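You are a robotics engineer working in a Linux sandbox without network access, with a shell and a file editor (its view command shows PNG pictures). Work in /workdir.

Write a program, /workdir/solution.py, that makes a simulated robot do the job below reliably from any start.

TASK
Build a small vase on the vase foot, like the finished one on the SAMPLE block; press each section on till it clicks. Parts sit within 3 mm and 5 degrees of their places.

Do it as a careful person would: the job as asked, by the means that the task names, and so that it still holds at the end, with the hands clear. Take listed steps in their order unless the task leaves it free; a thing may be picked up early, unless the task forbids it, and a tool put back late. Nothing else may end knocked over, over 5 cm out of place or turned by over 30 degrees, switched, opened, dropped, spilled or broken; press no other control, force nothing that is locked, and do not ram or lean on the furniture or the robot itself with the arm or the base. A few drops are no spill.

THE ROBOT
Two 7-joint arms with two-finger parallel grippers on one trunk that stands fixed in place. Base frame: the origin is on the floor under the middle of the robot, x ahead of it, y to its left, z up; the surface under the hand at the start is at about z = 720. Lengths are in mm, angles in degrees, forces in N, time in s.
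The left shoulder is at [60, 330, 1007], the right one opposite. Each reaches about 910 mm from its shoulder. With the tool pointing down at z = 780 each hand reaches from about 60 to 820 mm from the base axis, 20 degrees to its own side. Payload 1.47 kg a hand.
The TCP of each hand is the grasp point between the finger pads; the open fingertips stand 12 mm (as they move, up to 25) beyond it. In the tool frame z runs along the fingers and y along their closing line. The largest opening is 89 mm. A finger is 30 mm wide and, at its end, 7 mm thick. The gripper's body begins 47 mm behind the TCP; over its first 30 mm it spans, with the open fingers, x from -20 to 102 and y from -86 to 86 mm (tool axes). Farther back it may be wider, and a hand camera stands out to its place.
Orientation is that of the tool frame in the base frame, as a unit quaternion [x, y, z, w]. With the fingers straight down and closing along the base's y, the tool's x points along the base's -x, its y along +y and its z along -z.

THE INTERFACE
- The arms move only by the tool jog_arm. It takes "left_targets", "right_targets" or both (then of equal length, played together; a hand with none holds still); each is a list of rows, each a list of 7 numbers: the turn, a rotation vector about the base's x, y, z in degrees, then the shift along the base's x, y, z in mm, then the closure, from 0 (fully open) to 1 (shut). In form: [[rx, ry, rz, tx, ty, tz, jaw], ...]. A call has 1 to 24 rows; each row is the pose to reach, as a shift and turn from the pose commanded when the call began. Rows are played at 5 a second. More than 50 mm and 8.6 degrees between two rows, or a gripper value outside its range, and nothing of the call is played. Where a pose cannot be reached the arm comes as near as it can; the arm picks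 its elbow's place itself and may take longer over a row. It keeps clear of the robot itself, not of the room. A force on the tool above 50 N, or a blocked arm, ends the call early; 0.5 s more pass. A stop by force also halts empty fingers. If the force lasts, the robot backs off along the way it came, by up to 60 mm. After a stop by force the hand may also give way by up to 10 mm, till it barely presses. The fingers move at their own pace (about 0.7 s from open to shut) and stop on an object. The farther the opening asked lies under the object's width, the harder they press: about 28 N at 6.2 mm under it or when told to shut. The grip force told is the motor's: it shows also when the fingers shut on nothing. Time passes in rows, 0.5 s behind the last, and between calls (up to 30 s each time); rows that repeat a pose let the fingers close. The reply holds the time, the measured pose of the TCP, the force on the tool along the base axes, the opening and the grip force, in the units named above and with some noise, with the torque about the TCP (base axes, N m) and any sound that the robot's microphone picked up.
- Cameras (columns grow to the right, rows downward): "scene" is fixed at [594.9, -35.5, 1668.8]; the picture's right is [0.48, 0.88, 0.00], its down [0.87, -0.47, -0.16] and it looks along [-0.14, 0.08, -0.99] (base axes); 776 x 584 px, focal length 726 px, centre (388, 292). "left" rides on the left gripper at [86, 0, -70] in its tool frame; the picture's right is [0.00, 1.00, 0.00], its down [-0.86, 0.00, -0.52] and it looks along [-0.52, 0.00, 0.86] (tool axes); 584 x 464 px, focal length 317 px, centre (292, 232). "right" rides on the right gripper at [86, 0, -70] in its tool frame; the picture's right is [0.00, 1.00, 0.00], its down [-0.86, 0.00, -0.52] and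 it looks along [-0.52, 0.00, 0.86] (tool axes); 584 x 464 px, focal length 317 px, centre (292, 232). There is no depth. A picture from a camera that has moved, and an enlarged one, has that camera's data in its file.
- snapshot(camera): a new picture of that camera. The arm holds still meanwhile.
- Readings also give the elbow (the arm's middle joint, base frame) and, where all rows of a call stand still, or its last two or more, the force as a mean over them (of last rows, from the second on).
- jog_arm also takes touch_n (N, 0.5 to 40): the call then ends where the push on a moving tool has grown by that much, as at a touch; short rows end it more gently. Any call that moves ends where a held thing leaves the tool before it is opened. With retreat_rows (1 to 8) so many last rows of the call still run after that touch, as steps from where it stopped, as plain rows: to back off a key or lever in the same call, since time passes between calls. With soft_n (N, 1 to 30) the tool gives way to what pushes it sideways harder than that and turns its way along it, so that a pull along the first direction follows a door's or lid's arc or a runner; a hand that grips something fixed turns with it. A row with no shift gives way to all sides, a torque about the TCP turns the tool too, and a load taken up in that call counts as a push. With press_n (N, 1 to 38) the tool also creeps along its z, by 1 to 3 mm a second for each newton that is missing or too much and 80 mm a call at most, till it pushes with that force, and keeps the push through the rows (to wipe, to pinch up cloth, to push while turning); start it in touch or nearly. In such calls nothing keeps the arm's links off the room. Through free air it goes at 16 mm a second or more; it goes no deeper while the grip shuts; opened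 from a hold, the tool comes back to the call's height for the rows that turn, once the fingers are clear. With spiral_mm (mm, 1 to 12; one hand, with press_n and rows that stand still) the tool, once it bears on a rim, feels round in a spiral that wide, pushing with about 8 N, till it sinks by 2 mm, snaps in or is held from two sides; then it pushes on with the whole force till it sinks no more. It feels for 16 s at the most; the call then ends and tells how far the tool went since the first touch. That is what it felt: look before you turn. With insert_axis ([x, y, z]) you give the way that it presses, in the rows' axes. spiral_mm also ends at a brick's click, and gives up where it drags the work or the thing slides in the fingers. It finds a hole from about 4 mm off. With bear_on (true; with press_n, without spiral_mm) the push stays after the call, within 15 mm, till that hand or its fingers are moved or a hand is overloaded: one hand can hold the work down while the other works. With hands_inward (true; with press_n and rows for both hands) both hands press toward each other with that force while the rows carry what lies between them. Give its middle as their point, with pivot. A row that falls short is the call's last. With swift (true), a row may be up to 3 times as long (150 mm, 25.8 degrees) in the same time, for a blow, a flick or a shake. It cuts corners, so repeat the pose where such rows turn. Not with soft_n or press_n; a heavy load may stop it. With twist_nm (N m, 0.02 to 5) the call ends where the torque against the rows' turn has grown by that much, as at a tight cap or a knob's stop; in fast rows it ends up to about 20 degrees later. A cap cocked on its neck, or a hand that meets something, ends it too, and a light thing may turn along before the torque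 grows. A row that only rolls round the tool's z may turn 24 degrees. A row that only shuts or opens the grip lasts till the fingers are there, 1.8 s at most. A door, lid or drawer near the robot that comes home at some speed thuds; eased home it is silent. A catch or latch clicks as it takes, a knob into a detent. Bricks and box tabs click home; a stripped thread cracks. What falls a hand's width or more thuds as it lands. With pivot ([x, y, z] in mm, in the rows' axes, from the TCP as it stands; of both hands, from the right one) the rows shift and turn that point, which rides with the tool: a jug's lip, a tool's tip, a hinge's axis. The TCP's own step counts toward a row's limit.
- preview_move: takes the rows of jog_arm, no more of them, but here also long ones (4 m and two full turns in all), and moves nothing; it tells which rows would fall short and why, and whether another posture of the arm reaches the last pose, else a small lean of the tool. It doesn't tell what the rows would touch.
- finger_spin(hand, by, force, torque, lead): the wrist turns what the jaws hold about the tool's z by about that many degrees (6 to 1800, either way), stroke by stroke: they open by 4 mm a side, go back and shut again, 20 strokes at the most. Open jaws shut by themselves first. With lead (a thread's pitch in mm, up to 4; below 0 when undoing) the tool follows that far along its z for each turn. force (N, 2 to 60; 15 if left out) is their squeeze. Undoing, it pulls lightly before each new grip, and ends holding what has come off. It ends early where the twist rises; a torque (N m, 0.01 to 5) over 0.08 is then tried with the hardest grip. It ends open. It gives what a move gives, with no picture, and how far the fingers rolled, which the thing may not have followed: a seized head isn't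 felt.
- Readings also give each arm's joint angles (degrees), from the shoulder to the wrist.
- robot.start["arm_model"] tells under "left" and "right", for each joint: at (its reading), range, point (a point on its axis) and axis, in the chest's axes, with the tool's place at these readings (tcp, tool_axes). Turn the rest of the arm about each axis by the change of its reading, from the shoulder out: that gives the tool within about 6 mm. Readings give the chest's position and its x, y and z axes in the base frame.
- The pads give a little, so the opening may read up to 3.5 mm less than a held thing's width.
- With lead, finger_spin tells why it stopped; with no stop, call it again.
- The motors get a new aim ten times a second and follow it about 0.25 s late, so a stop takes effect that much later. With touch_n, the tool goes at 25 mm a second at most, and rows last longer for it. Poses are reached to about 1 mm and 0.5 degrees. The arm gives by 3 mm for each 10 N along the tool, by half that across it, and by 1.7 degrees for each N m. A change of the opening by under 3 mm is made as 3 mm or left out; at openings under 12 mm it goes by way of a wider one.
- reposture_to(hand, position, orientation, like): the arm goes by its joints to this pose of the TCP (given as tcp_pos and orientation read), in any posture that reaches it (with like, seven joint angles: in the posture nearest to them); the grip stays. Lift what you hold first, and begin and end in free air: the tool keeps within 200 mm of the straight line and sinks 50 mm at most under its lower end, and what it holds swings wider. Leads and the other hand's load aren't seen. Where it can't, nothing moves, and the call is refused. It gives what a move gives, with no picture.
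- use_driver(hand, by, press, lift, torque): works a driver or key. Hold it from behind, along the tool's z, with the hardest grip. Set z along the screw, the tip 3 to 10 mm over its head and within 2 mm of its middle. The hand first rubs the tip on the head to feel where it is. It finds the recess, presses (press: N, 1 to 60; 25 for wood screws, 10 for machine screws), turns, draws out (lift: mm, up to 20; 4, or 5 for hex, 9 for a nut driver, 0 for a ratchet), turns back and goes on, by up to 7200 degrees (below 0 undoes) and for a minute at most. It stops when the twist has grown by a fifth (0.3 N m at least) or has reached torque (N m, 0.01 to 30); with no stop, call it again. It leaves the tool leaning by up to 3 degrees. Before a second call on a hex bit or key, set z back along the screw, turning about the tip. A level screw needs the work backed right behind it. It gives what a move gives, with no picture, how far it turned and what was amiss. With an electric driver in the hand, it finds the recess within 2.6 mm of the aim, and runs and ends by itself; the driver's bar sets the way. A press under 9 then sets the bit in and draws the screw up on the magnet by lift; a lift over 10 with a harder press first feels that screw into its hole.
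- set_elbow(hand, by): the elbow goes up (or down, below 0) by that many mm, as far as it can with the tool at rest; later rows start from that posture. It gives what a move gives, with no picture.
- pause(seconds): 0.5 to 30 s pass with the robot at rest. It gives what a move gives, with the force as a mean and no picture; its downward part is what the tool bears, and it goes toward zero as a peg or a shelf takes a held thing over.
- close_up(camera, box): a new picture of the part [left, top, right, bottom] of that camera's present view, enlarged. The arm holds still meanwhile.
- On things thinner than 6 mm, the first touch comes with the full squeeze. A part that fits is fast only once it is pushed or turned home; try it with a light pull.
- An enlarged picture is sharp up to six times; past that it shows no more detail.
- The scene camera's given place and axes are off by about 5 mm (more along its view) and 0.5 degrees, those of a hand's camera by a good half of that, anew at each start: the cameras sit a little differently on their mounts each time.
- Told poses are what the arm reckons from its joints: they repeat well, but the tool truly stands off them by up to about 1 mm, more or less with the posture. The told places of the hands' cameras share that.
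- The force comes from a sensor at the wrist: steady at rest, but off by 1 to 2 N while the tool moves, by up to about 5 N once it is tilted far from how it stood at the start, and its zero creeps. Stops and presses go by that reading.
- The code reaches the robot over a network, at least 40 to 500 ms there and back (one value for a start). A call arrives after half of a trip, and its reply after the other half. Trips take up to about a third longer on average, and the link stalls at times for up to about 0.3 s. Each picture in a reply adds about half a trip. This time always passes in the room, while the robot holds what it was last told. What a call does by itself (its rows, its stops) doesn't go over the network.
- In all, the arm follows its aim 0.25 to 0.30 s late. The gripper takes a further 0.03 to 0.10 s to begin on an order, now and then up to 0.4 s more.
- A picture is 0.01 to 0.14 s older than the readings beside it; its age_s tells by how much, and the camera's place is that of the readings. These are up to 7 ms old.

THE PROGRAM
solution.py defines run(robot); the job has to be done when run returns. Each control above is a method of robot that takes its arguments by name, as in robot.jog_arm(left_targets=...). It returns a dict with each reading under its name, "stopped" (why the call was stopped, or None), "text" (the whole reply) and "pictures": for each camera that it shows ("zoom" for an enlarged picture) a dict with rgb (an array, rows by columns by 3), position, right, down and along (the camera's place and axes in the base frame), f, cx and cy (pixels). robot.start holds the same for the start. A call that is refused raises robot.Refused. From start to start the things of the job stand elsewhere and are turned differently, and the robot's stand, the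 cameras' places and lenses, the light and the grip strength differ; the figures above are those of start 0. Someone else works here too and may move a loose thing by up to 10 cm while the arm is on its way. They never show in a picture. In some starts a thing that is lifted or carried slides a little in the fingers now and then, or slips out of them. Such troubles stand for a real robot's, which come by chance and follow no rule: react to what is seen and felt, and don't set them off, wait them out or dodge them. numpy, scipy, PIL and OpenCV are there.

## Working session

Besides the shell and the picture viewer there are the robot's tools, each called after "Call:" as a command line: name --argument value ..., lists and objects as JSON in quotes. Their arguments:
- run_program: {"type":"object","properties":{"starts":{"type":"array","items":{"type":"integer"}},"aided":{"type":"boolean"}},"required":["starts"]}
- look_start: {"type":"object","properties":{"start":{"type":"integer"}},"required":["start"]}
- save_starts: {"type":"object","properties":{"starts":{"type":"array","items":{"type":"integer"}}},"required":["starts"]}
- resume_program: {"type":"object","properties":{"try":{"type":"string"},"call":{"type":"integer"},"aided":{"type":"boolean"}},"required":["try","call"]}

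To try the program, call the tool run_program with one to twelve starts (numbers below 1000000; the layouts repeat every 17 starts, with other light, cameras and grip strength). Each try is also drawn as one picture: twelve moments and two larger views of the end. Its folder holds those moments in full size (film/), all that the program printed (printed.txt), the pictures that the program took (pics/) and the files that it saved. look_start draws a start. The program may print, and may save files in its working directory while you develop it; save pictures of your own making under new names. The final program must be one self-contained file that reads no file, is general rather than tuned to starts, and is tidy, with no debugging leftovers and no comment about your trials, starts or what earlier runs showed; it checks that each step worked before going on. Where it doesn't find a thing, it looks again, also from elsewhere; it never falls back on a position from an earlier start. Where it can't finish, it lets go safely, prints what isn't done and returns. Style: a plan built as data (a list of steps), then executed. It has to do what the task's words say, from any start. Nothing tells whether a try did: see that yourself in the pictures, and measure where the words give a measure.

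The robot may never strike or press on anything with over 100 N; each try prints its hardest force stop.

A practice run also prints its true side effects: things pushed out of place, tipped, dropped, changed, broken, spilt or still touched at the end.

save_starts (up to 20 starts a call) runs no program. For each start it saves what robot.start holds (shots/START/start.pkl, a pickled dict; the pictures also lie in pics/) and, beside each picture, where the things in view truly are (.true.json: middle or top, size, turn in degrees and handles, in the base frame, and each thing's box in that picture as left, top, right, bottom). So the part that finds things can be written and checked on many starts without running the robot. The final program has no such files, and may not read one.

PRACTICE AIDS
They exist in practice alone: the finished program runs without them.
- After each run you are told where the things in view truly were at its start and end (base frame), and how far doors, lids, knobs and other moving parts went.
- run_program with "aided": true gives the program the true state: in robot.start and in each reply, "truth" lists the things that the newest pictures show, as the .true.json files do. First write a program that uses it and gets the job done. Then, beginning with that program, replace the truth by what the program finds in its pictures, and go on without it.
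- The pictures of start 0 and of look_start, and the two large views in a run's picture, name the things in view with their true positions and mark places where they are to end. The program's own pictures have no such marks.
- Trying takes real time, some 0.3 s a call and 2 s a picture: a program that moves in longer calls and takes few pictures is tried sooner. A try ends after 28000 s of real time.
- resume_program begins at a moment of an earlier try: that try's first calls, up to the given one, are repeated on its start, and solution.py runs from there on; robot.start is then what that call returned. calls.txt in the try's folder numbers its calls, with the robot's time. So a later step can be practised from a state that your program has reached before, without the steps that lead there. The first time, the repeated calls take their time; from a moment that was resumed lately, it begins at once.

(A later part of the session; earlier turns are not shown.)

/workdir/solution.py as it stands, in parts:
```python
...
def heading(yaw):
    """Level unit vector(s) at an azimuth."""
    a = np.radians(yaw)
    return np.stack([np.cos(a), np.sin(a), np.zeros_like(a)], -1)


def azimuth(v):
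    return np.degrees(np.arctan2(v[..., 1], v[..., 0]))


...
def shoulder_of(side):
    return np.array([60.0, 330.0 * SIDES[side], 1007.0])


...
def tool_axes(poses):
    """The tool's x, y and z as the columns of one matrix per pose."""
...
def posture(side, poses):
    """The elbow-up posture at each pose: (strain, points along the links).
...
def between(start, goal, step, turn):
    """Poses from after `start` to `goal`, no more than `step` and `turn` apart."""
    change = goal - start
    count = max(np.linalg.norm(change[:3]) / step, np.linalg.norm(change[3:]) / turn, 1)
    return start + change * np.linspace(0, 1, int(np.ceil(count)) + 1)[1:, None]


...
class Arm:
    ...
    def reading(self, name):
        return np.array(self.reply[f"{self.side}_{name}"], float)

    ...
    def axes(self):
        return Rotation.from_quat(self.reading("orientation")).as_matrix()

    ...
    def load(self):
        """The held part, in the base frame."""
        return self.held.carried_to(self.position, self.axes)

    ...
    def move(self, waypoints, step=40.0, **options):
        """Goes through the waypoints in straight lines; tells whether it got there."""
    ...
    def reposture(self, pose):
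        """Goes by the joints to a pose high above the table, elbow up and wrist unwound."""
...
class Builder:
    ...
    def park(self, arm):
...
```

Call:
run_program --starts '[0,1,2,3]' --aided true

```text
start 0: the program ran to its end; ended at 409 s after 264 calls; force stops 0; side effects: none; picture: runs/013_start0/film.png
truly, at the start (base frame, mm): vase foot middle [553.0, -65.0, 737.0], turned -129.0 degrees; lower belly cup middle [339.0, -127.0, 736.0], turned 4.0 degrees; belly ring middle [644.0, 28.0, 736.0], turned -171.0 degrees; shoulder ring middle [443.0, -190.0, 736.0], turned -16.0 degrees; neck cone middle [759.0, 55.0, 740.0], turned 25.0 degrees; neck collar middle [546.0, -196.0, 733.0], turned -120.0 degrees; neck bead middle [567.0, 176.0, 733.0], turned -70.0 degrees; throat tube middle [532.0, 6.0, 730.0], turned 103.0 degrees; fluted mouth middle [531.0, 85.0, 734.0], turned 49.0 degrees; small sample vase middle [679.0, -85.0, 857.0], turned -135.0 degrees; hammer middle [658.0, -276.0, 736.0], turned -127.0 degrees; sample block middle [679.0, -85.0, 734.0], turned -135.0 degrees; marker pen middle [757.0, -360.0, 729.0], turned -120.0 degrees
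truly, at the end (base frame, mm): vase foot middle [555.0, -66.0, 737.0], turned -128.0 degrees; lower belly cup middle [555.0, -66.0, 762.0], turned 9.0 degrees; belly ring middle [555.0, -66.0, 785.0], turned 164.0 degrees; shoulder ring middle [555.0, -66.0, 809.0], turned -15.0 degrees; neck cone middle [555.0, -66.0, 837.0], turned -22.0 degrees; neck bead middle [555.0, -66.0, 880.0], turned -90.0 degrees; throat tube middle [532.0, 6.0, 730.0], turned 103.0 degrees; fluted mouth middle [531.0, 85.0, 734.0], turned 49.0 degrees
89 174.94 719.35] [ 2.24  1.73 -0.65] 0.57 #38
[362s c228] sight neck bead [566.93 175.21 719.9 ] [-0.04  0.31 -0.1 ] 0.58 #39
[362s c228] both [566.99 175.03 719.99] [566.99 175.03 745.74] [0. 0. 1.] 0.56 0.54 TRUE [567.0, 176.0, 733.0] 0
[366s c230] down [-0.19  0.17 -0.56] [-0.1  0.2  0.4] None
[368s c232] grip 13.2 13.6 [-0.49 -0.03  0.54] [0.  0.1 0.5] 28.3
[370s c233] yaw -38.8 [553.25 -66.48 930.26 -38.8   -0.03]
[373s c235] sight neck collar [553.86 -66.66 719.58] [ 0.28  0.14 -0.42] 0.43 #40
[373s c236] load [-0.48  0.24  0.02] [ 0. -0.  0.] 0.32 [(0.55)] 13.2 #41 TRUE [506.0, -28.0, 940.0] 1
[375s c238] sight neck collar [553.96 -66.66 720.24] [0.08 0.03 0.24] 0.34 #42
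[375s c238] both [553.85 -66.56 720.1 ] [553.93 -66.7  874.65] [ 0. -0.  1.] 0.43 0.33 TRUE [555.0, -66.0, 863.0] 0
[375s c239] load [ 0.17  0.12 -0.06] [-0.01 -0.    0.  ] 0.55 [(0.55)] 13.2 #43 TRUE [555.0, -66.0, 900.0] 1
[379s c242] over [-0.22 -0.27  0.58] [-0.1  0.4  0. ] [  5.9  45.5  51.6  74.6 -35.   76.   18.3]
[384s c243] entered 6.22 [-0.22 -0.07 -8.72] [0.5 0.1 1.2] True None
[384s c243] ===== press_home neck bead 0
[384s c243]   press [0. 0. 0.] [0.5 0.1 1.2] None 13.2
[386s c244]   press [-0.1  0.1 -0.2] [ 0.6 -0.1  4.4] None 13.2
[387s c245]   press [ 0.6 -0.7 -0.5] [-0.7  1.1  9.7] None 13.2
[389s c246]   press [ 0.9 -1.1 -0.7] [-0.7  1.3 13.8] None 13.2
    !! c247 jog_arm snap None
[390s c247]   press [ 0.6 -0.7 -1.5] [-0.4  1.2 15. ] snap 13.2
[392s c248] eased [-0.5 -0.1 -1.3] [ 1.1 -0.5  0.5]
[395s c250] ===== put_on throat tube 0
[401s c256]    found fluted mouth 1.53
[401s c256]    found throat tube 1.19
[401s c256]    found vase 0.88
[401s c256] survey {'fluted mouth': (([530.,  83., 734.]), (0.0)), 'throat tube': (([531.,   5., 731.]), (89.0))} [553.69 -66.76 720.  ]
[401s c256] choose inf None
trouble: no grip
[401s c256] ===== put_on throat tube 1
[401s c260]    found fluted mouth 1.53
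[401s c260]    found throat tube 1.2
[401s c260]    found vase 0.89
[401s c260] survey {'fluted mouth': (([530.,  83., 734.]), (0.0)), 'throat tube': (([531.,   5., 731.]), (89.0))} [553.69 -66.75 720.  ]
[401s c260] choose inf None
trouble: no grip
[401s c260] ===== put_on throat tube 2
[401s c264]    found fluted mouth 1.53
[401s c264]    found throat tube 1.19
[401s c264]    found vase 0.89
[401s c264] survey {'fluted mouth': (([530.,  83., 734.]), (0.0)), 'throat tube': (([531.,   5., 731.]), (89.0))} [553.69 -66.75 720.  ]
[401s c264] choose inf None
trouble: no grip

start 1: the program ran to its end; ended at 440 s after 283 calls; force stops 0; side effects: bud throat is still touched; picture: runs/013_start1/film.png
truly, at the start (base frame, mm): vase foot middle [412.0, 36.0, 737.0], turned -112.0 degrees; lower belly cup middle [290.0, 116.0, 736.0], turned -180.0 degrees; belly ring middle [366.0, 360.0, 736.0], turned 153.0 degrees; shoulder ring middle [297.0, 193.0, 736.0], turned -99.0 degrees; neck cone middle [252.0, 425.0, 740.0], turned -164.0 degrees; neck collar middle [449.0, 238.0, 733.0], turned -135.0 degrees; neck bead middle [367.0, 490.0, 733.0], turned -58.0 degrees; throat tube middle [243.0, 44.0, 730.0], turned -143.0 degrees; fluted mouth middle [439.0, 563.0, 734.0], turned -18.0 degrees; small sample vase middle [490.0, 320.0, 857.0], turned -90.0 degrees; hammer middle [610.0, 170.0, 736.0], turned -82.0 degrees; sample block middle [490.0, 320.0, 734.0], turned -90.0 degrees; spanner middle [570.0, 450.0, 725.0], turned -85.0 degrees; dot punch middle [714.0, 530.0, 789.0], turned -90.0 degrees; marker pen middle [740.0, 180.0, 729.0], turned -75.0 degrees; ring punch middle [714.0, 410.0, 790.0], turned -90.0 degrees
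truly, at the end (base frame, mm): vase foot middle [413.0, 37.0, 737.0], turned -112.0 degrees; belly ring middle [413.0, 37.0, 785.0], turned -152.0 degrees; shoulder ring middle [413.0, 37.0, 809.0], turned -118.0 degrees; neck cone middle [413.0, 37.0, 837.0], turned -163.0 degrees; neck collar middle [413.0, 37.0, 863.0], turned 155.0 degrees; neck bead middle [413.0, 37.0, 880.0], turned -125.0 degrees; throat tube middle [328.0, 56.0, 908.0], turned 133.0 degrees; fluted mouth middle [439.0, 563.0, 734.0], turned -18.0 degrees; small sample vase middle [490.0, 320.0, 857.0], turned -90.0 degrees; hammer middle [610.0, 170.0, 736.0], turned -82.0 degrees; sample block middle [490.0, 320.0, 734.0], turned -90.0 degrees
0.27  0.07  0.06] 0.55 #47
[380s c248] both [366.97 489.93 720.37] [366.97 489.93 746.12] [0. 0. 1.] 0.48 0.53 TRUE [367.0, 490.0, 733.0] 0
[383s c250] down [-0.07  0.47  0.36] [-0.1  0.  -0.5] None
[384s c251] grip 13.3 13.6 [-0.07  0.47  0.46] [-0.2 -0.2 -0.2] 27.7
[386s c252] yaw -39.68 [413.58  36.64 930.18 -39.68  -0.25]
[392s c255] sight neck collar [413.5   37.06 720.27] [0.03 0.31 0.27] 0.39 #48
[392s c256] load [-0.01 -0.23  0.2 ] [0.   0.01 0.  ] 0.53 [(0.56)] 13.3 #49 TRUE [367.0, 75.0, 939.0] 1
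[394s c258] sight neck collar [413.17  37.04 719.88] [-0.33 -0.07 -0.12] 0.35 #50
[394s c258] both [413.71  36.9  720.22] [413.39  37.02 874.77] [-0.  0.  1.] 0.39 0.33 TRUE [413.0, 37.0, 863.0] 0
[394s c259] load [ 0.01 -0.04  0.06] [-0.  0.  0.] 0.52 [(0.51)] 13.3 #51 TRUE [413.0, 37.0, 899.0] 1
[396s c260] over [-0.08 -0.16 -0.66] [-0.1  0.1 -0.6] [-17.9   2.5  58.2 123.3  -2.8  55.9   2.1]
[400s c261] entered 6.16 [ 0.02 -0.46 -8.66] [-0.2  0.   1. ] True None
[400s c261] ===== press_home neck bead 0
[400s c261]   press [0. 0. 0.] [-0.2  0.   1. ] None 13.3
[402s c262]   press [ 0.7 -0.3 -0.3] [-0.7 -0.1  6.1] None 13.3
[403s c263]   press [ 1.1 -1.  -0.4] [-1.3  1.2 13.5] None 13.3
    !! c264 jog_arm snap None
[405s c264]   press [ 1.  -0.7 -1.2] [-2.1  1.5 16.1] snap 13.3
[406s c265] eased [ 0.3 -0.2 -1.2] [ 0.4 -0.2  0.5]
[409s c267] ===== put_on throat tube 0
[414s c272]    found fluted mouth 1.45
[414s c272]    found throat tube 1.0
[414s c272]    found vase 0.98
[414s c272] survey {'fluted mouth': (([441., 561., 734.]), (0.0)), 'throat tube': (([243.,  44., 731.]), (89.0))} [413.54  36.73 720.  ]
[414s c272] choose 4.92 ('right', ([233.26,  66.22, 747.22, 113.96,   0.56]))
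[425s c275] sight throat tube [249.2   29.25 729.95] [-0.06 -0.98 -0.63] 0.43 #52
[426s c277] sight throat tube [249.07  29.07 730.21] [-0.04 -0.32 -0.37] 0.39 #53
[426s c277] both [249.07  29.4  729.66] [236.39  57.27 731.24] [-0.41  0.91  0.05] 0.5 0.51 TRUE [243.0, 44.0, 730.0] 87
[430s c279] down [-0.22  0.53 -0.49] [ 0.3 -0.1  0.3] None
[432s c280] grip 15.2 16.3 [-0.22  0.53 -0.59] [ 0.2 -0.2  0.3] 27.7
[433s c281] yaw -58.95 [405.85  49.55 945.43 -58.95  87.69]
trouble: the right hand stopped short: out of reach
[440s c283] ===== put_on throat tube 1
[440s c283] recover 15.2 [329.2  55.8 938.9] [320.92  60.16 896.15]
trouble: still holding
[440s c283] ===== put_on throat tube 2
[440s c283] recover 15.2 [329.2  55.8 938.9] [320.92  60.16 896.15]
trouble: still holding

start 2: the program ran to its end; ended at 85 s after 55 calls; force stops 0; side effects: bud bowl is still touched; picture: runs/013_start2/film.png
truly, at the start (base frame, mm): vase foot middle [485.0, -61.0, 737.0], turned 30.0 degrees; lower belly cup middle [583.0, -160.0, 736.0], turned 98.0 degrees; belly ring middle [613.0, 96.0, 736.0], turned -83.0 degrees; shoulder ring middle [440.0, -169.0, 736.0], turned 152.0 degrees; neck cone middle [667.0, -53.0, 740.0], turned -171.0 degrees; neck collar middle [570.0, -280.0, 733.0], turned -34.0 degrees; neck bead middle [732.0, 97.0, 733.0], turned -103.0 degrees; throat tube middle [577.0, -24.0, 730.0], turned 88.0 degrees; fluted mouth middle [699.0, 44.0, 734.0], turned -132.0 degrees; small sample vase middle [750.0, -85.0, 857.0], turned -135.0 degrees; hammer middle [728.0, -276.0, 736.0], turned -127.0 degrees
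truly, at the end (base frame, mm): vase foot middle [485.0, -61.0, 737.0], turned 30.0 degrees; lower belly cup middle [485.0, -62.0, 781.0], turned 112.0 degrees; belly ring middle [613.0, 96.0, 736.0], turned -83.0 degrees; shoulder ring middle [440.0, -169.0, 736.0], turned 152.0 degrees; neck cone middle [667.0, -53.0, 740.0], turned -171.0 degrees; neck collar middle [570.0, -280.0, 733.0], turned -34.0 degrees; neck bead middle [732.0, 97.0, 733.0], turned -103.0 degrees; throat tube middle [577.0, -24.0, 730.0], turned 88.0 degrees; fluted mouth middle [699.0, 44.0, 734.0], turned -132.0 degrees; small sample vase middle [750.0, -85.0, 857.0], turned -135.0 degrees; sample block middle [750.0, -85.0, 734.0], turned -135.0 degrees; hammer middle [728.0, -276.0, 736.0], turned -127.0 degrees; spanner middle [898.0, -49.0, 725.0], turned -130.0 degrees
y cup [ 581.27 -161.04  719.9 ] [-3.04  0.29 -0.1 ] 0.6 #3
[36s c23] sight lower belly cup [ 582.6  -161.78  720.68] [-1.71 -0.44  0.68] 0.56 #4
[40s c25] sight lower belly cup [ 584.58 -160.26  721.02] [0.27 1.08 1.02] 0.52 #5
[44s c27] sight lower belly cup [ 584.27 -158.62  719.91] [-0.04  2.72 -0.09] 0.57 #6
[46s c29] sight lower belly cup [ 584.12 -158.59  720.83] [-0.19  2.75  0.83] 0.52 #7
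[46s c29] mount [-1.62  0.43  0.67 -0.07 -0.05  0.03] [ 582.76 -159.9   719.87] [0.22 0.1  0.04 0.14 0.1  0.1  0.24] TRUE [583.0, -160.0, 736.0] 0
[57s c42]    found fluted mouth 1.53
[57s c42]    found neck bead 1.4
[57s c42]    found lower belly cup 1.37
[57s c42]    found shoulder ring 1.36
[57s c42]    found neck cone 1.32
[57s c42]    found belly ring 1.27
[57s c42]    found neck collar 1.18
[57s c42]    found vase 1.11
[57s c42]    found throat tube 1.06
[57s c42] survey {'fluted mouth': (([699.,  43., 734.]), (0.0)), 'neck bead': (([730.,  95., 733.]), (0.0)), 'lower belly cup': (([ 583., -160.,  736.]), (0.0)), 'shoulder ring': (([ 442., -170.,  736.]), (0.0)), 'neck cone': (([667., -53., 740.]), (0.0)), 'belly ring': (([613.,  94., 736.]), (0.0)), 'neck collar': (([ 571., -280.,  733.]), (0.0)), 'throat tube': (([577., -26., 731.]), (89.0))} [485.85 -62.6  720.  ]
[57s c42] choose 0.54 ('right', ([ 582.75, -159.91,  766.13,   18.02,    0.  ]))
[72s c44] sight lower belly cup [ 582.66 -159.64  719.95] [-0.08  0.27 -0.05] 0.51 #8
[73s c46] sight lower belly cup [ 582.55 -159.54  719.91] [-0.13  0.08 -0.09] 0.57 #9
[73s c46] both [ 582.64 -159.58  719.99] [ 582.64 -159.58  751.04] [0. 0. 1.] 0.51 0.57 TRUE [583.0, -160.0, 736.0] 0
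[77s c48] down [-0.64  0.38  0.18] [-0.1 -0.2  0. ] None
[78s c49] grip 48.8 50.0 [-0.54  0.08  0.48] [ 0.  -0.7  0.4] 26.6
[80s c50] yaw 32.13 [485.42 -62.84 812.41  32.13   0.13]
[82s c52] sight vase foot [485.03 -60.96 720.39] [-0.82  1.64  0.39] 0.43 #10
[82s c53] load [-0.05 -0.23 -0.28] [-0.    0.01  0.  ] 0.45 [(0.54)] 48.8 #11 TRUE [435.0, -94.0, 822.0] 0
[85s c55] sight vase foot [485.94 -61.47 720.71] [ 0.95 -0.49  0.71] 0.48 #12
[85s c55] both [485.07 -61.05 720.06] [485.07 -61.05 753.86] [0. 0. 1.] 0.43 0.21 TRUE [485.0, -61.0, 737.0] 0
trouble: the vase has moved
[85s c55] ===== put_on lower belly cup 1
[85s c55] recover 48.8 [485.4 -62.1 811.9] [485.71 -61.9  765.57]
trouble: still holding
[85s c55] ===== put_on lower belly cup 2
[85s c55] recover 48.8 [485.4 -62.1 811.9] [485.71 -61.9  765.57]
trouble: still holding

start 3: the program ran to its end; ended at 513 s after 276 calls; force stops 0; side effects: none; picture: runs/013_start3/film.png
truly, at the start (base frame, mm): vase foot middle [335.0, 202.0, 737.0], turned 174.0 degrees; lower belly cup middle [343.0, 101.0, 736.0], turned -47.0 degrees; belly ring middle [324.0, 584.0, 736.0], turned 140.0 degrees; shoulder ring middle [434.0, 189.0, 736.0], turned 170.0 degrees; neck cone middle [314.0, 297.0, 740.0], turned -105.0 degrees; neck collar middle [392.0, 416.0, 733.0], turned -98.0 degrees; neck bead middle [344.0, 505.0, 733.0], turned -21.0 degrees; throat tube middle [420.0, 272.0, 730.0], turned 46.0 degrees; fluted mouth middle [301.0, 387.0, 734.0], turned -40.0 degrees; small sample vase middle [490.0, 370.0, 857.0], turned -90.0 degrees; hammer middle [610.0, 220.0, 736.0], turned -82.0 degrees; sample block middle [490.0, 370.0, 734.0], turned -90.0 degrees; spanner middle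 [570.0, 500.0, 725.0], turned -85.0 degrees; ring punch middle [714.0, 460.0, 790.0], turned -90.0 degrees; dot punch middle [714.0, 580.0, 789.0], turned -90.0 degrees; punch block middle [710.0, 520.0, 746.0], turned -90.0 degrees
truly, at the end (base frame, mm): vase foot middle [335.0, 202.0, 737.0], turned 174.0 degrees; lower belly cup middle [335.0, 202.0, 762.0], turned -41.0 degrees; belly ring middle [335.0, 202.0, 785.0], turned 72.0 degrees; shoulder ring middle [335.0, 202.0, 809.0], turned -164.0 degrees; neck cone middle [335.0, 202.0, 837.0], turned -109.0 degrees; neck collar middle [335.0, 202.0, 863.0], turned 134.0 degrees; neck bead middle [335.0, 202.0, 880.0], turned -77.0 degrees; throat tube middle [420.0, 272.0, 730.0], turned 46.0 degrees; fluted mouth middle [301.0, 387.0, 734.0], turned -40.0 degrees
763.17,  31.61,   0.  ]))
[453s c240] sight neck bead [342.76 503.96 719.36] [-0.62 -0.43 -0.64] 0.53 #45
[456s c242] sight neck bead [343.27 504.44 720.  ] [0.31 0.41 0.  ] 0.55 #46
[456s c242] both [342.68 503.99 719.09] [342.68 503.99 744.84] [0. 0. 1.] 0.53 0.53 TRUE [344.0, 505.0, 733.0] 0
[460s c244] down [0.22 0.71 0.24] [-0.6  0.1  0.2] None
[462s c245] grip 13.3 13.6 [0.22 0.71 0.64] [-0.3  0.1  1.2] 27.7
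[464s c246] yaw -24.96 [334.11 202.47 930.35 -24.96  -0.16]
[468s c248] sight neck collar [333.16 203.81 719.56] [-0.41  1.16 -0.44] 0.32 #47
[468s c249] load [ 0.36 -0.11 -1.1 ] [0.   0.02 0.  ] 0.16 [(0.56)] 13.3 #48 TRUE [334.0, 202.0, 941.0] 1
[472s c251] sight neck collar [333.38 203.46 719.84] [ 0.09 -0.24 -0.16] 0.31 #49
[472s c251] both [332.89 204.7  719.73] [333.21 203.56 874.28] [ 0.   -0.01  1.  ] 0.36 0.32 TRUE [335.0, 202.0, 863.0] 0
[472s c252] load [ 0.19 -0.08 -0.06] [-0.  0.  0.] 0.55 [(0.55)] 13.3 #50 TRUE [334.0, 203.0, 900.0] 0
[478s c255] over [-0.18  0.61  0.77] [-0.5  0.1  0. ] [  9.  -32.1  14.8 153.3   9.4  58.3  -8.3]
[483s c256] entered 5.83 [ 0.32 -0.09 -8.33] [ 0.2 -0.2  0.7] True None
[483s c256] ===== press_home neck bead 0
[483s c256]   press [0. 0. 0.] [ 0.2 -0.2  0.7] None 13.3
[485s c257]   press [ 0.2 -0.4 -0.1] [-0.2  0.6  5.4] None 13.3
[486s c258]   press [ 1.9 -0.5 -0.5] [-2.4  0.4 13. ] None 13.3
    !! c259 jog_arm snap None
[488s c259]   press [ 0.9 -0.6 -1.4] [-1.1  1.5 14.6] snap 13.3
[490s c260] eased [ 0.4 -0.1 -1.1] [0.9 0.1 0.4]
[494s c262] ===== put_on throat tube 0
[501s c268]    found fluted mouth 1.56
[501s c268]    found throat tube 0.97
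[501s c268]    found vase 0.96
[501s c268] survey {'fluted mouth': (([300., 387., 734.]), (0.0)), 'throat tube': (([419., 272., 731.]), (89.0))} [333.62 202.75 720.  ]
[501s c268] choose inf None
trouble: no grip
[501s c268] ===== put_on throat tube 1
[501s c272]    found fluted mouth 1.56
[501s c272]    found vase 0.96
[501s c272]    found throat tube 0.95
[501s c272] survey {'fluted mouth': (([300., 387., 734.]), (0.0)), 'throat tube': (([419., 272., 731.]), (89.0))} [333.62 202.75 720.  ]
[501s c272] choose inf None
trouble: no grip
[501s c272] ===== put_on throat tube 2
[501s c276]    found fluted mouth 1.56
[501s c276]    found vase 0.96
[501s c276]    found throat tube 0.96
[501s c276] survey {'fluted mouth': (([300., 387., 734.]), (0.0)), 'throat tube': (([419., 272., 731.]), (89.0))} [333.62 202.75 720.  ]
[501s c276] choose inf None
trouble: no grip
```

```bash
cd /workdir; for s in 0 1 2 3; do echo "== $s"; grep "trouble\|!! .*None.\|load\|entered\|both\|mount" runs/013_start$s/printed.txt | cut -c1-150; done
```

```text
== 0
[48s c30] mount [-1.02  0.65  1.14  0.22  0.43  0.21] [ 441.65 -190.02  719.53] [0.28 0.23 0.03 0.2  0.35 0.12 0.03] TRUE [443.0, -190.0, 736.0] 0
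[76s c48] both [ 337.41 -127.31  719.48] [ 337.41 -127.31  750.53] [0. 0. 1.] 0.5 0.59 TRUE [339.0, -127.0, 736.0] 0
[85s c55] load [-0.38  0.12 -0.42] [0.01 0.   0.  ] 0.31 [(0.53)] 49.6 #11 TRUE [516.0, -16.0, 822.0] 0
[87s c57] both [552.58 -65.67 719.95] [552.58 -65.67 753.75] [0. 0. 1.] 0.45 0.42 TRUE [553.0, -65.0, 737.0] 0
[87s c58] load [0.04 0.02 0.04] [-0. -0. -0.] 0.51 [(0.51)] 49.6 #13 TRUE [553.0, -65.0, 782.0] 0
[94s c60] entered 6.79 [ 0.26  0.04 -9.29] [-0.1 -0.3  1.2] True None
[134s c85] both [643.23  27.1  719.58] [643.23  27.1  751.28] [0. 0. 1.] 0.53 0.53 TRUE [644.0, 28.0, 736.0] 0
[144s c93] load [-0.09  0.21  0.03] [ 0.01 -0.    0.  ] 0.51 [(0.55)] 46.4 #17 TRUE [517.0, -17.0, 845.0] 0
[147s c95] both [552.93 -66.16 720.1 ] [552.93 -66.16 776.95] [0. 0. 1.] 0.51 0.51 TRUE [554.0, -66.0, 762.0] 0
[147s c96] load [-0.05 -0.02  0.  ] [-0.  0.  0.] 0.53 [(0.53)] 46.4 #19 TRUE [554.0, -66.0, 805.0] 1
[154s c98] entered 6.6 [ 0.48 -0.02 -9.1 ] [ 0.3 -0.1  1.1] True None
[193s c122] both [ 441.45 -190.15  720.15] [ 441.45 -190.15  752.  ] [0. 0. 1.] 0.47 0.52 TRUE [443.0, -190.0, 736.0] 0
[203s c129] load [-0.12  0.19  0.09] [ 0.01  0.   -0.  ] 0.47 [(0.51)] 29.2 #23 TRUE [518.0, -18.0, 869.0] 0
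[205s c131] both [553.23 -66.7  719.74] [553.07 -66.28 800.29] [-0.    0.01  1.  ] 0.54 0.37 TRUE [554.0, -66.0, 785.0] 0
[205s c132] load [0.05 0.11 0.04] [-0. -0.  0.] 0.51 [(0.52)] 29.2 #25 TRUE [554.0, -66.0, 828.0] 0
[213s c135] entered 5.97 [ 0.02 -0.23 -8.47] [ 0.6 -0.4  1.1] True None
[251s c158] both [757.58  54.57 719.32] [757.58  54.57 759.92] [0. 0. 1.] 0.37 0.41 TRUE [759.0, 55.0, 740.0] 0
[260s c165] load [ 0.66  0.42 -0.99] [ 0.01 -0.    0.  ] 0.41 [(0.49)] 13.9 #29 TRUE [533.0, -10.0, 897.0] 1
[263s c167] both [553.3  -66.34 719.41] [553.31 -66.3  823.81] [0. 0. 1.] 0.47 0.49 TRUE [554.0, -66.0, 809.0] 0
[263s c168] load [-0.03  0.08  0.01] [ 0. -0.  0.] 0.49 [(0.49)] 13.9 #31 TRUE [553.0, -66.0, 856.0] 0
[271s c172] entered 4.76 [ 0.24 -0.48 -7.26] [-0.2 -0.4  1.3] True None
[312s c194] both [ 545.02 -196.94  719.65] [ 545.02 -196.94  745.2 ] [0. 0. 1.] 0.35 0.46 TRUE [546.0, -196.0, 733.0] 0
[323s c202] load [ 0.29  0.35 -0.69] [ 0.01 -0.    0.  ] 0.47 [(0.56)] 13.2 #35 TRUE [507.0, -29.0, 923.0] 0
[325s c204] both [553.02 -66.31 719.89] [553.65 -66.46 856.89] [ 0. -0.  1.] 0.41 0.26 TRUE [554.0, -66.0, 837.0] 0
[325s c205] load [ 0.01 -0.06  0.06] [-0. -0. -0.] 0.53 [(0.54)] 13.2 #37 TRUE [554.0, -66.0, 881.0] 1
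[334s c209] entered 5.76 [ 0.25 -0.54 -8.27] [0.  0.1 1.2] True None
[362s c228] both [566.99 175.03 719.99] [566.99 175.03 745.74] [0. 0. 1.] 0.56 0.54 TRUE [567.0, 176.0, 733.0] 0
[373s c236] load [-0.48  0.24  0.02] [ 0. -0.  0.] 0.32 [(0.55)] 13.2 #41 TRUE [506.0, -28.0, 940.0] 1
[375s c238] both [553.85 -66.56 720.1 ] [553.93 -66.7  874.65] [ 0. -0.  1.] 0.43 0.33 TRUE [555.0, -66.0, 863.0] 0
[375s c239] load [ 0.17  0.12 -0.06] [-0.01 -0.    0.  ] 0.55 [(0.55)] 13.2 #43 TRUE [555.0, -66.0, 900.0] 1
[384s c243] entered 6.22 [-0.22 -0.07 -8.72] [0.5 0.1 1.2] True None
trouble: no grip
trouble: no grip
trouble: no grip
== 1
[46s c32] mount [ 0.71  1.09  1.51 -0.03  0.1   0.23] [297.1  192.39 720.05] [0.08 0.05 0.17 0.03 0.15 0.17 0.1  0.13] TRUE [297.0, 193.0, 736.0] 0
[77s c50] both [289.77 115.56 720.12] [289.77 115.56 751.17] [0. 0. 1.] 0.54 0.58 TRUE [290.0, 116.0, 736.0] 0
[86s c57] load [-0.24  0.01  0.06] [ 0. -0.  0.] 0.51 [(0.52)] 49.6 #12 TRUE [368.0, -8.0, 821.0] 0
[88s c59] both [411.79  35.55 720.2 ] [411.79  35.55 754.  ] [0. 0. 1.] 0.48 0.45 TRUE [412.0, 36.0, 737.0] 0
[88s c60] load [ 0.05 -0.07  0.08] [-0.  0. -0.] 0.49 [(0.5)] 49.6 #14 TRUE [412.0, 36.0, 781.0] 0
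[97s c64] entered 7.01 [ 0.53 -0.18 -9.52] [ 0.5 -0.5  1.5] True None
[133s c87] both [366.65 359.25 720.07] [366.65 359.25 751.77] [0. 0. 1.] 0.48 0.55 TRUE [366.0, 360.0, 736.0] 0
[145s c95] load [-0.64  0.18  0.18] [ 0.01 -0.01  0.  ] 0.48 [(0.53)] 45.6 #18 TRUE [429.0, -22.0, 845.0] 0
[147s c97] both [412.36  35.69 720.26] [412.36  35.69 777.11] [0. 0. 1.] 0.48 0.58 TRUE [412.0, 36.0, 762.0] 0
[147s c98] load [ 0.04 -0.15 -0.08] [-0.  0. -0.] 0.53 [(0.53)] 45.6 #20 TRUE [412.0, 36.0, 805.0] 0
[155s c102] entered 7.13 [ 0.06  0.04 -9.64] [-0.1  0.2  1.1] True None
[193s c126] both [297.12 192.36 719.84] [297.12 192.36 751.69] [0. 0. 1.] 0.5 0.54 TRUE [297.0, 193.0, 736.0] 0
[202s c133] load [ 0.04 -0.06 -0.53] [0. 0. 0.] 0.41 [(0.52)] 28.8 #24 TRUE [371.0, -7.0, 869.0] 0
[204s c135] both [412.83  36.59 720.3 ] [412.87  36.09 800.85] [ 0.   -0.01  1.  ] 0.55 0.38 TRUE [412.0, 36.0, 785.0] 0
[204s c136] load [-0.05  0.11  0.  ] [ 0. -0. -0.] 0.5 [(0.5)] 28.8 #26 TRUE [412.0, 36.0, 828.0] 0
[210s c138] entered 6.48 [-0.13  0.15 -8.98] [-0.3  0.   1.1] True None
[242s c159] both [251.87 424.9  720.08] [251.87 424.9  760.68] [0. 0. 1.] 0.53 0.53 TRUE [252.0, 425.0, 740.0] 0
[253s c166] load [ 0.27 -0.33 -0.28] [0. 0. 0.] 0.43 [(0.52)] 13.9 #30 TRUE [414.0, -23.0, 897.0] 1
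[255s c168] both [412.7   36.68 719.83] [413.03  36.45 824.23] [ 0. -0.  1.] 0.51 0.51 TRUE [413.0, 37.0, 809.0] 0
[255s c169] load [0.18 0.03 0.07] [-0. -0. -0.] 0.53 [(0.53)] 13.9 #32 TRUE [414.0, 36.0, 856.0] 0
[262s c172] entered 5.43 [ 0.74  0.08 -7.94] [-0.3  0.2  0.8] True None
[298s c193] both [449.64 237.61 719.77] [449.64 237.61 745.32] [0. 0. 1.] 0.45 0.58 TRUE [449.0, 238.0, 733.0] 0
[308s c200] load [ 0.26  0.02 -0.87] [ 0.01 -0.    0.  ] 0.34 [(0.56)] 13.6 #36 TRUE [371.0, -7.0, 922.0] 0
[310s c202] both [413.31  36.72 720.36] [413.28  36.52 857.36] [-0. -0.  1.] 0.44 0.33 TRUE [413.0, 37.0, 837.0] 0
[310s c203] load [ 0.05 -0.03  0.01] [-0.  0. -0.] 0.55 [(0.55)] 13.6 #38 TRUE [413.0, 37.0, 880.0] 0
[318s c207] entered 5.7 [ 0.06 -0.23 -8.19] [ 0.3 -0.4  0.8] True None
[367s c238] mount [-0.25 -2.23 -2.68 -0.07 -0.13 -0.08] [413.48  36.83 720.22] [0.27 0.07 0.38 0.19 0.17 0.07 0.23]
[380s c248] both [366.97 489.93 720.37] [366.97 489.93 746.12] [0. 0. 1.] 0.48 0.53 TRUE [367.0, 490.0, 733.0] 0
[392s c256] load [-0.01 -0.23  0.2 ] [0.   0.01 0.  ] 0.53 [(0.56)] 13.3 #49 TRUE [367.0, 75.0, 939.0] 1
[394s c258] both [413.71  36.9  720.22] [413.39  37.02 874.77] [-0.  0.  1.] 0.39 0.33 TRUE [413.0, 37.0, 863.0] 0
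[394s c259] load [ 0.01 -0.04  0.06] [-0.  0.  0.] 0.52 [(0.51)] 13.3 #51 TRUE [413.0, 37.0, 899.0] 1
[400s c261] entered 6.16 [ 0.02 -0.46 -8.66] [-0.2  0.   1. ] True None
[426s c277] both [249.07  29.4  729.66] [236.39  57.27 731.24] [-0.41  0.91  0.05] 0.5 0.51 TRUE [243.0, 44.0, 730.0] 87
trouble: the right hand stopped short: out of reach
trouble: still holding
trouble: still holding
== 2
[46s c29] mount [-1.62  0.43  0.67 -0.07 -0.05  0.03] [ 582.76 -159.9   719.87] [0.22 0.1  0.04 0.14 0.1  0.1  0.24] TRUE [583.0, -160.0, 736.0] 0
[73s c46] both [ 582.64 -159.58  719.99] [ 582.64 -159.58  751.04] [0. 0. 1.] 0.51 0.57 TRUE [583.0, -160.0, 736.0] 0
[82s c53] load [-0.05 -0.23 -0.28] [-0.    0.01  0.  ] 0.45 [(0.54)] 48.8 #11 TRUE [435.0, -94.0, 822.0] 0
[85s c55] both [485.07 -61.05 720.06] [485.07 -61.05 753.86] [0. 0. 1.] 0.43 0.21 TRUE [485.0, -61.0, 737.0] 0
trouble: the vase has moved
trouble: still holding
trouble: still holding
== 3
[60s c30] mount [ 1.39 -0.52  0.94  0.08  0.18  0.01] [433.85 188.83 720.03] [0.11 0.05 0.12 0.03 0.05 0.07 0.1 ] TRUE [434.0, 189.0, 736.0] 0
[100s c48] both [342.36 101.09 720.23] [342.36 101.09 751.28] [0. 0. 1.] 0.52 0.55 TRUE [343.0, 101.0, 736.0] 0
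[110s c55] load [-0.6  -0.04  0.09] [0. 0. 0.] 0.43 [(0.52)] 48.5 #11 TRUE [308.0, 149.0, 821.0] 0
[113s c57] both [334.95 202.26 720.23] [334.95 202.26 754.03] [0. 0. 1.] 0.48 0.45 TRUE [335.0, 202.0, 737.0] 0
[113s c58] load [ 0.05  0.03 -0.  ] [-0. -0. -0.] 0.5 [(0.5)] 48.5 #13 TRUE [335.0, 202.0, 781.0] 0
[124s c62] entered 6.49 [-0.22  0.54 -8.99] [0.3 0.2 0.5] True None
[187s c96] mount [ 2.27 -0.01  4.03  0.   -0.75  0.05] [432.64 189.63 719.76] [0.22 0.17 0.56 0.61 0.08 0.37 0.41] TRUE [434.0, 189.0, 736.0] 0
[210s c110] both [322.8  582.72 719.63] [322.8  582.72 751.33] [0. 0. 1.] 0.57 0.51 TRUE [324.0, 584.0, 736.0] 0
[223s c117] load [ 0.06 -0.08 -0.36] [0.01 0.01 0.  ] 0.49 [(0.54)] 46.2 #24 TRUE [315.0, 257.0, 845.0] 0
[226s c119] both [332.79 203.21 719.29] [332.79 203.21 776.14] [0. 0. 1.] 0.54 0.29 TRUE [335.0, 202.0, 762.0] 0
[226s c120] load [-0.08  0.08  0.06] [ 0. -0. -0.] 0.52 [(0.52)] 46.2 #26 TRUE [335.0, 202.0, 805.0] 0
[237s c124] entered 5.91 [ 0.39  0.17 -8.41] [0.2 0.1 1.4] True None
[273s c144] both [434.11 188.93 720.35] [434.11 188.93 752.2 ] [0. 0. 1.] 0.54 0.53 TRUE [434.0, 189.0, 736.0] 0
[284s c151] load [-0.28 -0.13 -0.03] [0.01 0.   0.  ] 0.51 [(0.53)] 29.2 #30 TRUE [306.0, 149.0, 868.0] 0
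[287s c153] both [334.25 202.27 720.07] [334.06 202.1  800.62] [-0. -0.  1.] 0.53 0.42 TRUE [334.0, 202.0, 785.0] 0
[287s c154] load [0.1  0.02 0.01] [-0. -0. -0.] 0.51 [(0.51)] 29.2 #32 TRUE [335.0, 202.0, 828.0] 0
[298s c158] entered 5.95 [ 0.17  0.09 -8.45] [0.3 0.5 1.4] True None
[341s c180] both [313.55 298.15 721.1 ] [313.55 298.15 761.7 ] [0. 0. 1.] 0.6 0.46 TRUE [314.0, 297.0, 740.0] 0
[354s c187] load [-1.43 -0.04  0.73] [ 0.  0. -0.] 0.18 [(0.57)] 14.4 #36 TRUE [305.0, 148.0, 896.0] 0
[357s c189] both [333.85 202.06 719.81] [334.14 201.89 824.21] [ 0. -0.  1.] 0.54 0.41 TRUE [334.0, 202.0, 809.0] 0
[357s c190] load [-0.04 -0.07  0.02] [-0.  0.  0.] 0.52 [(0.53)] 14.4 #38 TRUE [335.0, 202.0, 857.0] 0
[366s c192] entered 5.76 [-0.34  0.34 -8.26] [0.2 0.3 1.1] True None
[400s c212] both [391.43 416.09 721.04] [391.43 416.09 746.59] [0. 0. 1.] 0.52 0.32 TRUE [392.0, 416.0, 733.0] 0
[414s c219] load [-0.66  0.27  0.53] [ 0. -0.  0.] 0.54 [(0.61)] 13.7 #42 TRUE [366.0, 214.0, 921.0] 1
[417s c221] both [332.66 204.47 720.85] [333.3  203.28 857.85] [ 0.   -0.01  1.  ] 0.39 0.27 TRUE [334.0, 202.0, 837.0] 0
[417s c222] load [ 0.07 -0.04 -0.04] [-0.  0. -0.] 0.59 [(0.59)] 13.7 #44 TRUE [333.0, 204.0, 882.0] 1
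[427s c225] entered 6.9 [ 0.38 -0.25 -9.4 ] [0.2 0.  0.8] True None
[456s c242] both [342.68 503.99 719.09] [342.68 503.99 744.84] [0. 0. 1.] 0.53 0.53 TRUE [344.0, 505.0, 733.0] 0
[468s c249] load [ 0.36 -0.11 -1.1 ] [0.   0.02 0.  ] 0.16 [(0.56)] 13.3 #48 TRUE [334.0, 202.0, 941.0] 1
[472s c251] both [332.89 204.7  719.73] [333.21 203.56 874.28] [ 0.   -0.01  1.  ] 0.36 0.32 TRUE [335.0, 202.0, 863.0] 0
[472s c252] load [ 0.19 -0.08 -0.06] [-0.  0.  0.] 0.55 [(0.55)] 13.3 #50 TRUE [334.0, 203.0, 900.0] 0
[483s c256] entered 5.83 [ 0.32 -0.09 -8.33] [ 0.2 -0.2  0.7] True None
trouble: no grip
trouble: no grip
trouble: no grip
```

```bash
cd /workdir && python3 - <<'E'
import pickle
st=pickle.load(open('shots/0/start.pkl','rb'))
m=st['arm_model']['right']
print(m.keys() if isinstance(m,dict) else type(m))
for k,v in m.items(): print(k,v)
E
cat dev/kin.py; tail -4 runs/013_start1/calls.txt
cat > dev/x2.py <<'E'

def _run(robot):
    print(robot.start['text'])
    arm = Arm.__new__(Arm)
    rep = robot.preview_move(right_targets=[[0,0,0,0,0,20,1],[0,0,20,0,0,20,1],[0,0,0,0,0,900,1]])
    print(rep['text'], {k:v for k,v in rep.items() if k!='text'})
E
cat src/*.py dev/log.py dev/x2.py > solution.py
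```

```text
dict_keys(['at', 'range', 'point', 'axis', 'slides', 'tcp', 'tool_axes'])
at [96.86, -32.14, -68.39, 119.99, -30.79, 75.32, -139.52]
range [[-175.0, 175.0], [-116.0, 118.0], [-175.0, 175.0], [-3.0, 181.0], [-175.0, 175.0], [-95.0, 178.0], [-175.0, 175.0]]
point [[60.0, -330.0, 0.0], [60.0, -330.0, 0.0], [78.6, -484.8, 248.1], [125.1, -462.7, 258.4], [415.6, -266.7, 236.0], [415.6, -266.7, 236.0], [473.4, -217.3, 138.9]]
axis [[0.0, 0.0, 1.0], [-0.9928, -0.1194, 0.0], [0.0635, -0.5282, 0.8467], [-0.4596, 0.7376, 0.4947], [0.7355, 0.6283, -0.2536], [-0.6497, 0.7602, -0.0006], [0.0003, -0.0006, -1.0]]
slides [False, False, False, False, False, False, False]
tcp [473.4, -217.4, -10.9]
tool_axes [[-1.0, -0.0007, -0.0003], [-0.0007, 1.0, -0.0006], [0.0003, -0.0006, -1.0]]
import pickle,numpy as np
from scipy.spatial.transform import Rotation as Rot
from scipy.optimize import least_squares
np.set_printoptions(precision=1,suppress=True,linewidth=160)
def fk(m,q):
    R=np.eye(3);t=np.zeros(3);pts=[]
    for a,p,d in zip(m['axis'],m['point'],np.radians(np.array(q)-m['at'])):
        pts.append(R@p+t)
        Ri=Rot.from_rotvec(np.array(a)/np.linalg.norm(a)*d).as_matrix()
        t=t+R@(p-Ri@p); R=R@Ri
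    return R@m['tcp']+t+[0,0,1007],R@np.array(m['tool_axes']).T,np.array(pts)+[0,0,1007]
if __name__=='__main__':
    d=pickle.load(open('shots/0/start.pkl','rb'))
    for h in ('left','right'):
        m=d['arm_model'][h]
        for q in ([0,0,0,90,0,90,0],[30,0,0,90,0,90,0],[0,20,0,90,0,90,0],[0,0,0,110,0,90,0],[0,0,0,90,0,70,0],[0,0,0,90,0,90,30],[0,0,0,0,0,0,0]):
            p,R,pts=fk(m,q); print(h,q,p,'x',R[:,0],'z',R[:,2],'elbow',pts[3],'wrist',pts[5])
280 431.8 s jog_arm
281 433.3 s jog_arm
282 439.3 s jog_arm
283 440.3 s jog_arm
```

Call:
resume_program --try "013_start1" --call 283 --aided true

```text
start 1: the program ran to its end; ended at 440 s after 1 calls; force stops 0; side effects: bud throat is still touched; picture: runs/014_start1/film.png
truly, at the start (base frame, mm): vase foot middle [412.0, 36.0, 737.0], turned -112.0 degrees; lower belly cup middle [290.0, 116.0, 736.0], turned -180.0 degrees; belly ring middle [366.0, 360.0, 736.0], turned 153.0 degrees; shoulder ring middle [297.0, 193.0, 736.0], turned -99.0 degrees; neck cone middle [252.0, 425.0, 740.0], turned -164.0 degrees; neck collar middle [449.0, 238.0, 733.0], turned -135.0 degrees; neck bead middle [367.0, 490.0, 733.0], turned -58.0 degrees; throat tube middle [243.0, 44.0, 730.0], turned -143.0 degrees; fluted mouth middle [439.0, 563.0, 734.0], turned -18.0 degrees; small sample vase middle [490.0, 320.0, 857.0], turned -90.0 degrees; hammer middle [610.0, 170.0, 736.0], turned -82.0 degrees; sample block middle [490.0, 320.0, 734.0], turned -90.0 degrees; spanner middle [570.0, 450.0, 725.0], turned -85.0 degrees; dot punch middle [714.0, 530.0, 789.0], turned -90.0 degrees; marker pen middle [740.0, 180.0, 729.0], turned -75.0 degrees; ring punch middle [714.0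, 410.0, 790.0], turned -90.0 degrees
truly, at the end (base frame, mm): vase foot middle [413.0, 37.0, 737.0], turned -112.0 degrees; belly ring middle [413.0, 37.0, 785.0], turned -152.0 degrees; shoulder ring middle [413.0, 37.0, 809.0], turned -118.0 degrees; neck cone middle [413.0, 37.0, 837.0], turned -163.0 degrees; neck collar middle [413.0, 37.0, 863.0], turned 155.0 degrees; neck bead middle [413.0, 37.0, 880.0], turned -125.0 degrees; throat tube middle [328.0, 56.0, 908.0], turned 133.0 degrees; fluted mouth middle [439.0, 563.0, 734.0], turned -18.0 degrees; small sample vase middle [490.0, 320.0, 857.0], turned -90.0 degrees; hammer middle [610.0, 170.0, 736.0], turned -82.0 degrees; sample block middle [490.0, 320.0, 734.0], turned -90.0 degrees
ce: 27.4
right_joint angles: [44.8, 16.5, 36.7, 115.5, -59.4, 87.1, 135.4]
right_elbow: [125.9, -220.9, 1276.0]
right hand out of reach, approached as far as the arm can: row 2 (row 2: the arm would meet the other arm; short by 7.0 mm and 6.0 degrees)
right joints allow a turn about the tool's z of: [40.0, -310.0]
chest position: [-0.0, -0.1, 1007.1]
chest axes: [[1.0, 0.0, 0.0], [0.0, 1.0, 0.0], [0.0, 0.0, 1.0]]
right hand would fall short: row 3 (row 3: the arm is stretched; short by 430.0 mm and 10.0 degrees; no clear posture reaches the last pose from here) {'stopped': None, 'right hand would fall short': 'row 3 (row 3: the arm is stretched; short by 430.0 mm and 10.0 degrees; no clear posture reaches the last pose from here)', 'truth': [{'name': 'vase foot', 'centre': [413.0, 37.0, 737.0], 'size': [55.0, 55.0, 34.0], 'yaw': -112.0, 'tilt': 0, 'foot_top_z': [720.0, 754.0]}, {'name': 'lower belly cup', 'centre': [413.0, 37.0, 762.0], 'size': [55.0, 55.0, 31.0], 'yaw': 164.0, 'tilt': 0, 'foot_top_z': [746.0, 777.0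]}, {'name': 'belly ring', 'centre': [413.0, 37.0, 785.0], 'size': [59.0, 59.0, 32.0], 'yaw': -152.0, 'tilt': 0, 'foot_top_z': [769.0, 801.0]}, {'name': 'shoulder ring', 'centre': [413.0, 37.0, 809.0], 'size': [58.0, 58.0, 32.0], 'yaw': -118.0, 'tilt': 0, 'foot_top_z': [793.0, 825.0]}, {'name': 'neck cone', 'centre': [413.0, 37.0, 837.0], 'size': [41.0, 41.0, 41.0], 'yaw': -163.0, 'tilt': 0, 'foot_top_z': [817.0, 858.0]}, {'name': 'neck collar', 'centre': [413.0, 37.0, 863.0], 'size': [24.0, 24.0, 26.0], 'yaw': 155.0, 'tilt': 0, 'foot_top_z': [850.0, 875.0]}, {'name': 'neck bead', 'centre': [413.0, 37.0, 880.0], 'size': [25.0, 25.0, 26.0], 'yaw': -125.0, 'tilt': 0, 'foot_top_z': [868.0, 893.0]}, {'name': 'throat tube', 'centre': [328.0, 56.0, 908.0], 'size': [22.0, 22.0, 31.0], 'yaw': 133.0, 'tilt': 32, 'foot_top_z': [888.0, 929.0]}, {'name': 'fluted mouth', 'centre': [439.0, 563.0, 734.0], 'size': [50.0, 50.0, 27.0], 'yaw': -18.0, 'tilt': 0, 'foot_top_z': [720.0, 747.0]}, {'name': 'small sample vase', 'centre': [490.0, 320.0, 857.0], 'size': [59.0, 59.0, 218.0], 'yaw': -90.0, 'tilt': 0, 'foot_top_z': [748.0, 966.0]}, {'name': 'hammer', 'centre': [610.0, 170.0, 736.0], 'size': [310.0, 106.0, 31.0], 'yaw': -82.0, 'tilt': 0, 'foot_top_z': [720.0, 751.0], 'handles': [[601.0, 239.0, 733.0]]}, {'name': 'sample block', 'centre': [490.0, 320.0, 734.0], 'size': [90.0, 70.0, 28.0], 'yaw': -90.0, 'tilt': 0, 'foot_top_z': [720.0, 748.0]}], 'pictures': {}}
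```

```bash
cd /workdir && cat > dev/x3.py <<'E'

def _run(robot):
    import pickle
    b = Builder(robot); arm = b.arms['right']
    for a in b.arms.values(): b.park(a)
    out = []
    sh = shoulder_of('right')
    def rows(ws):
        ps = np.concatenate([between(a, c, 400, 45.0) for a, c in zip([arm.pose, *ws], ws)])
        return [[*map(float, r), 0.0] for r in np.hstack([Rotation.from_matrix(tool_axes(ps) @ arm.axes.T).as_rotvec(degrees=True), ps[:, :3] - arm.position])]
    for r, rel in [(600, 0), (750, 0), (500, 0), (600, 30), (600, -30), (600, 60), (600,-60), (450, 60), (450, 90), (450, -90), (320, 100)]:
        p = np.array([*(sh + r * heading(-10.0))[:2], 1000, -10 + rel, 0.0])
        p0 = p.copy(); p0[:3] = sh + min(r, 520) * heading(-10.0); p0[2] = 1000
        arm.reposture(np.array([*p0[:3], -10, 0]))
        ok0 = arm.move(p0, 45)
        p[4] = 88
        pv = robot.preview_move(right_targets=rows([p]))['text']
        tr = []
        for s in (0.33, 0.66, 1):
            ok = arm.move(p0 + (p - p0) * s, 45); tr.append(arm.reading('joint angles').round())
        print(r, rel, ok0, ok, *tr, arm.reading('elbow'), posture('right', p[None])[0], posture('right', p[None])[1][0, -1], '|', pv[:150], '|', [l for l in arm.reply['text'].split('\n') if 'reach' in l])
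        out.append((p, arm.reading('joint angles'), arm.reading('elbow')))
        ok = arm.move(p0, 45); print('   back', ok, arm.reading('joint angles').round())
    # near the other arm
    arm.reposture(np.array([450, -100, 1000, 30, 0.]))
    for tilt, rel in ((0, 0), (88, -60), (88, -90), (88, 60), (88, 90), (40, -90)):
        for y in (0, 100, 200, 300):
            line = []
            for x in (200, 250, 300, 350, 400, 450):
                yaw = azimuth(np.array([x, y, 0]) - sh) + rel
                t = robot.preview_move(right_targets=rows([np.array([480, -50, 950, 35 + rel, tilt]), np.array([x, y, 940, yaw, tilt])]))['text']
                line.append('ok   ' if 'short' not in t else 'other' if 'other arm' in t else 'far  ' if 'stretched' in t else t[t.find('(row'):][:45])
            print(tilt, rel, y, line)
E
cat src/*.py dev/log.py dev/x3.py > solution.py
```

```text
(no output)
```

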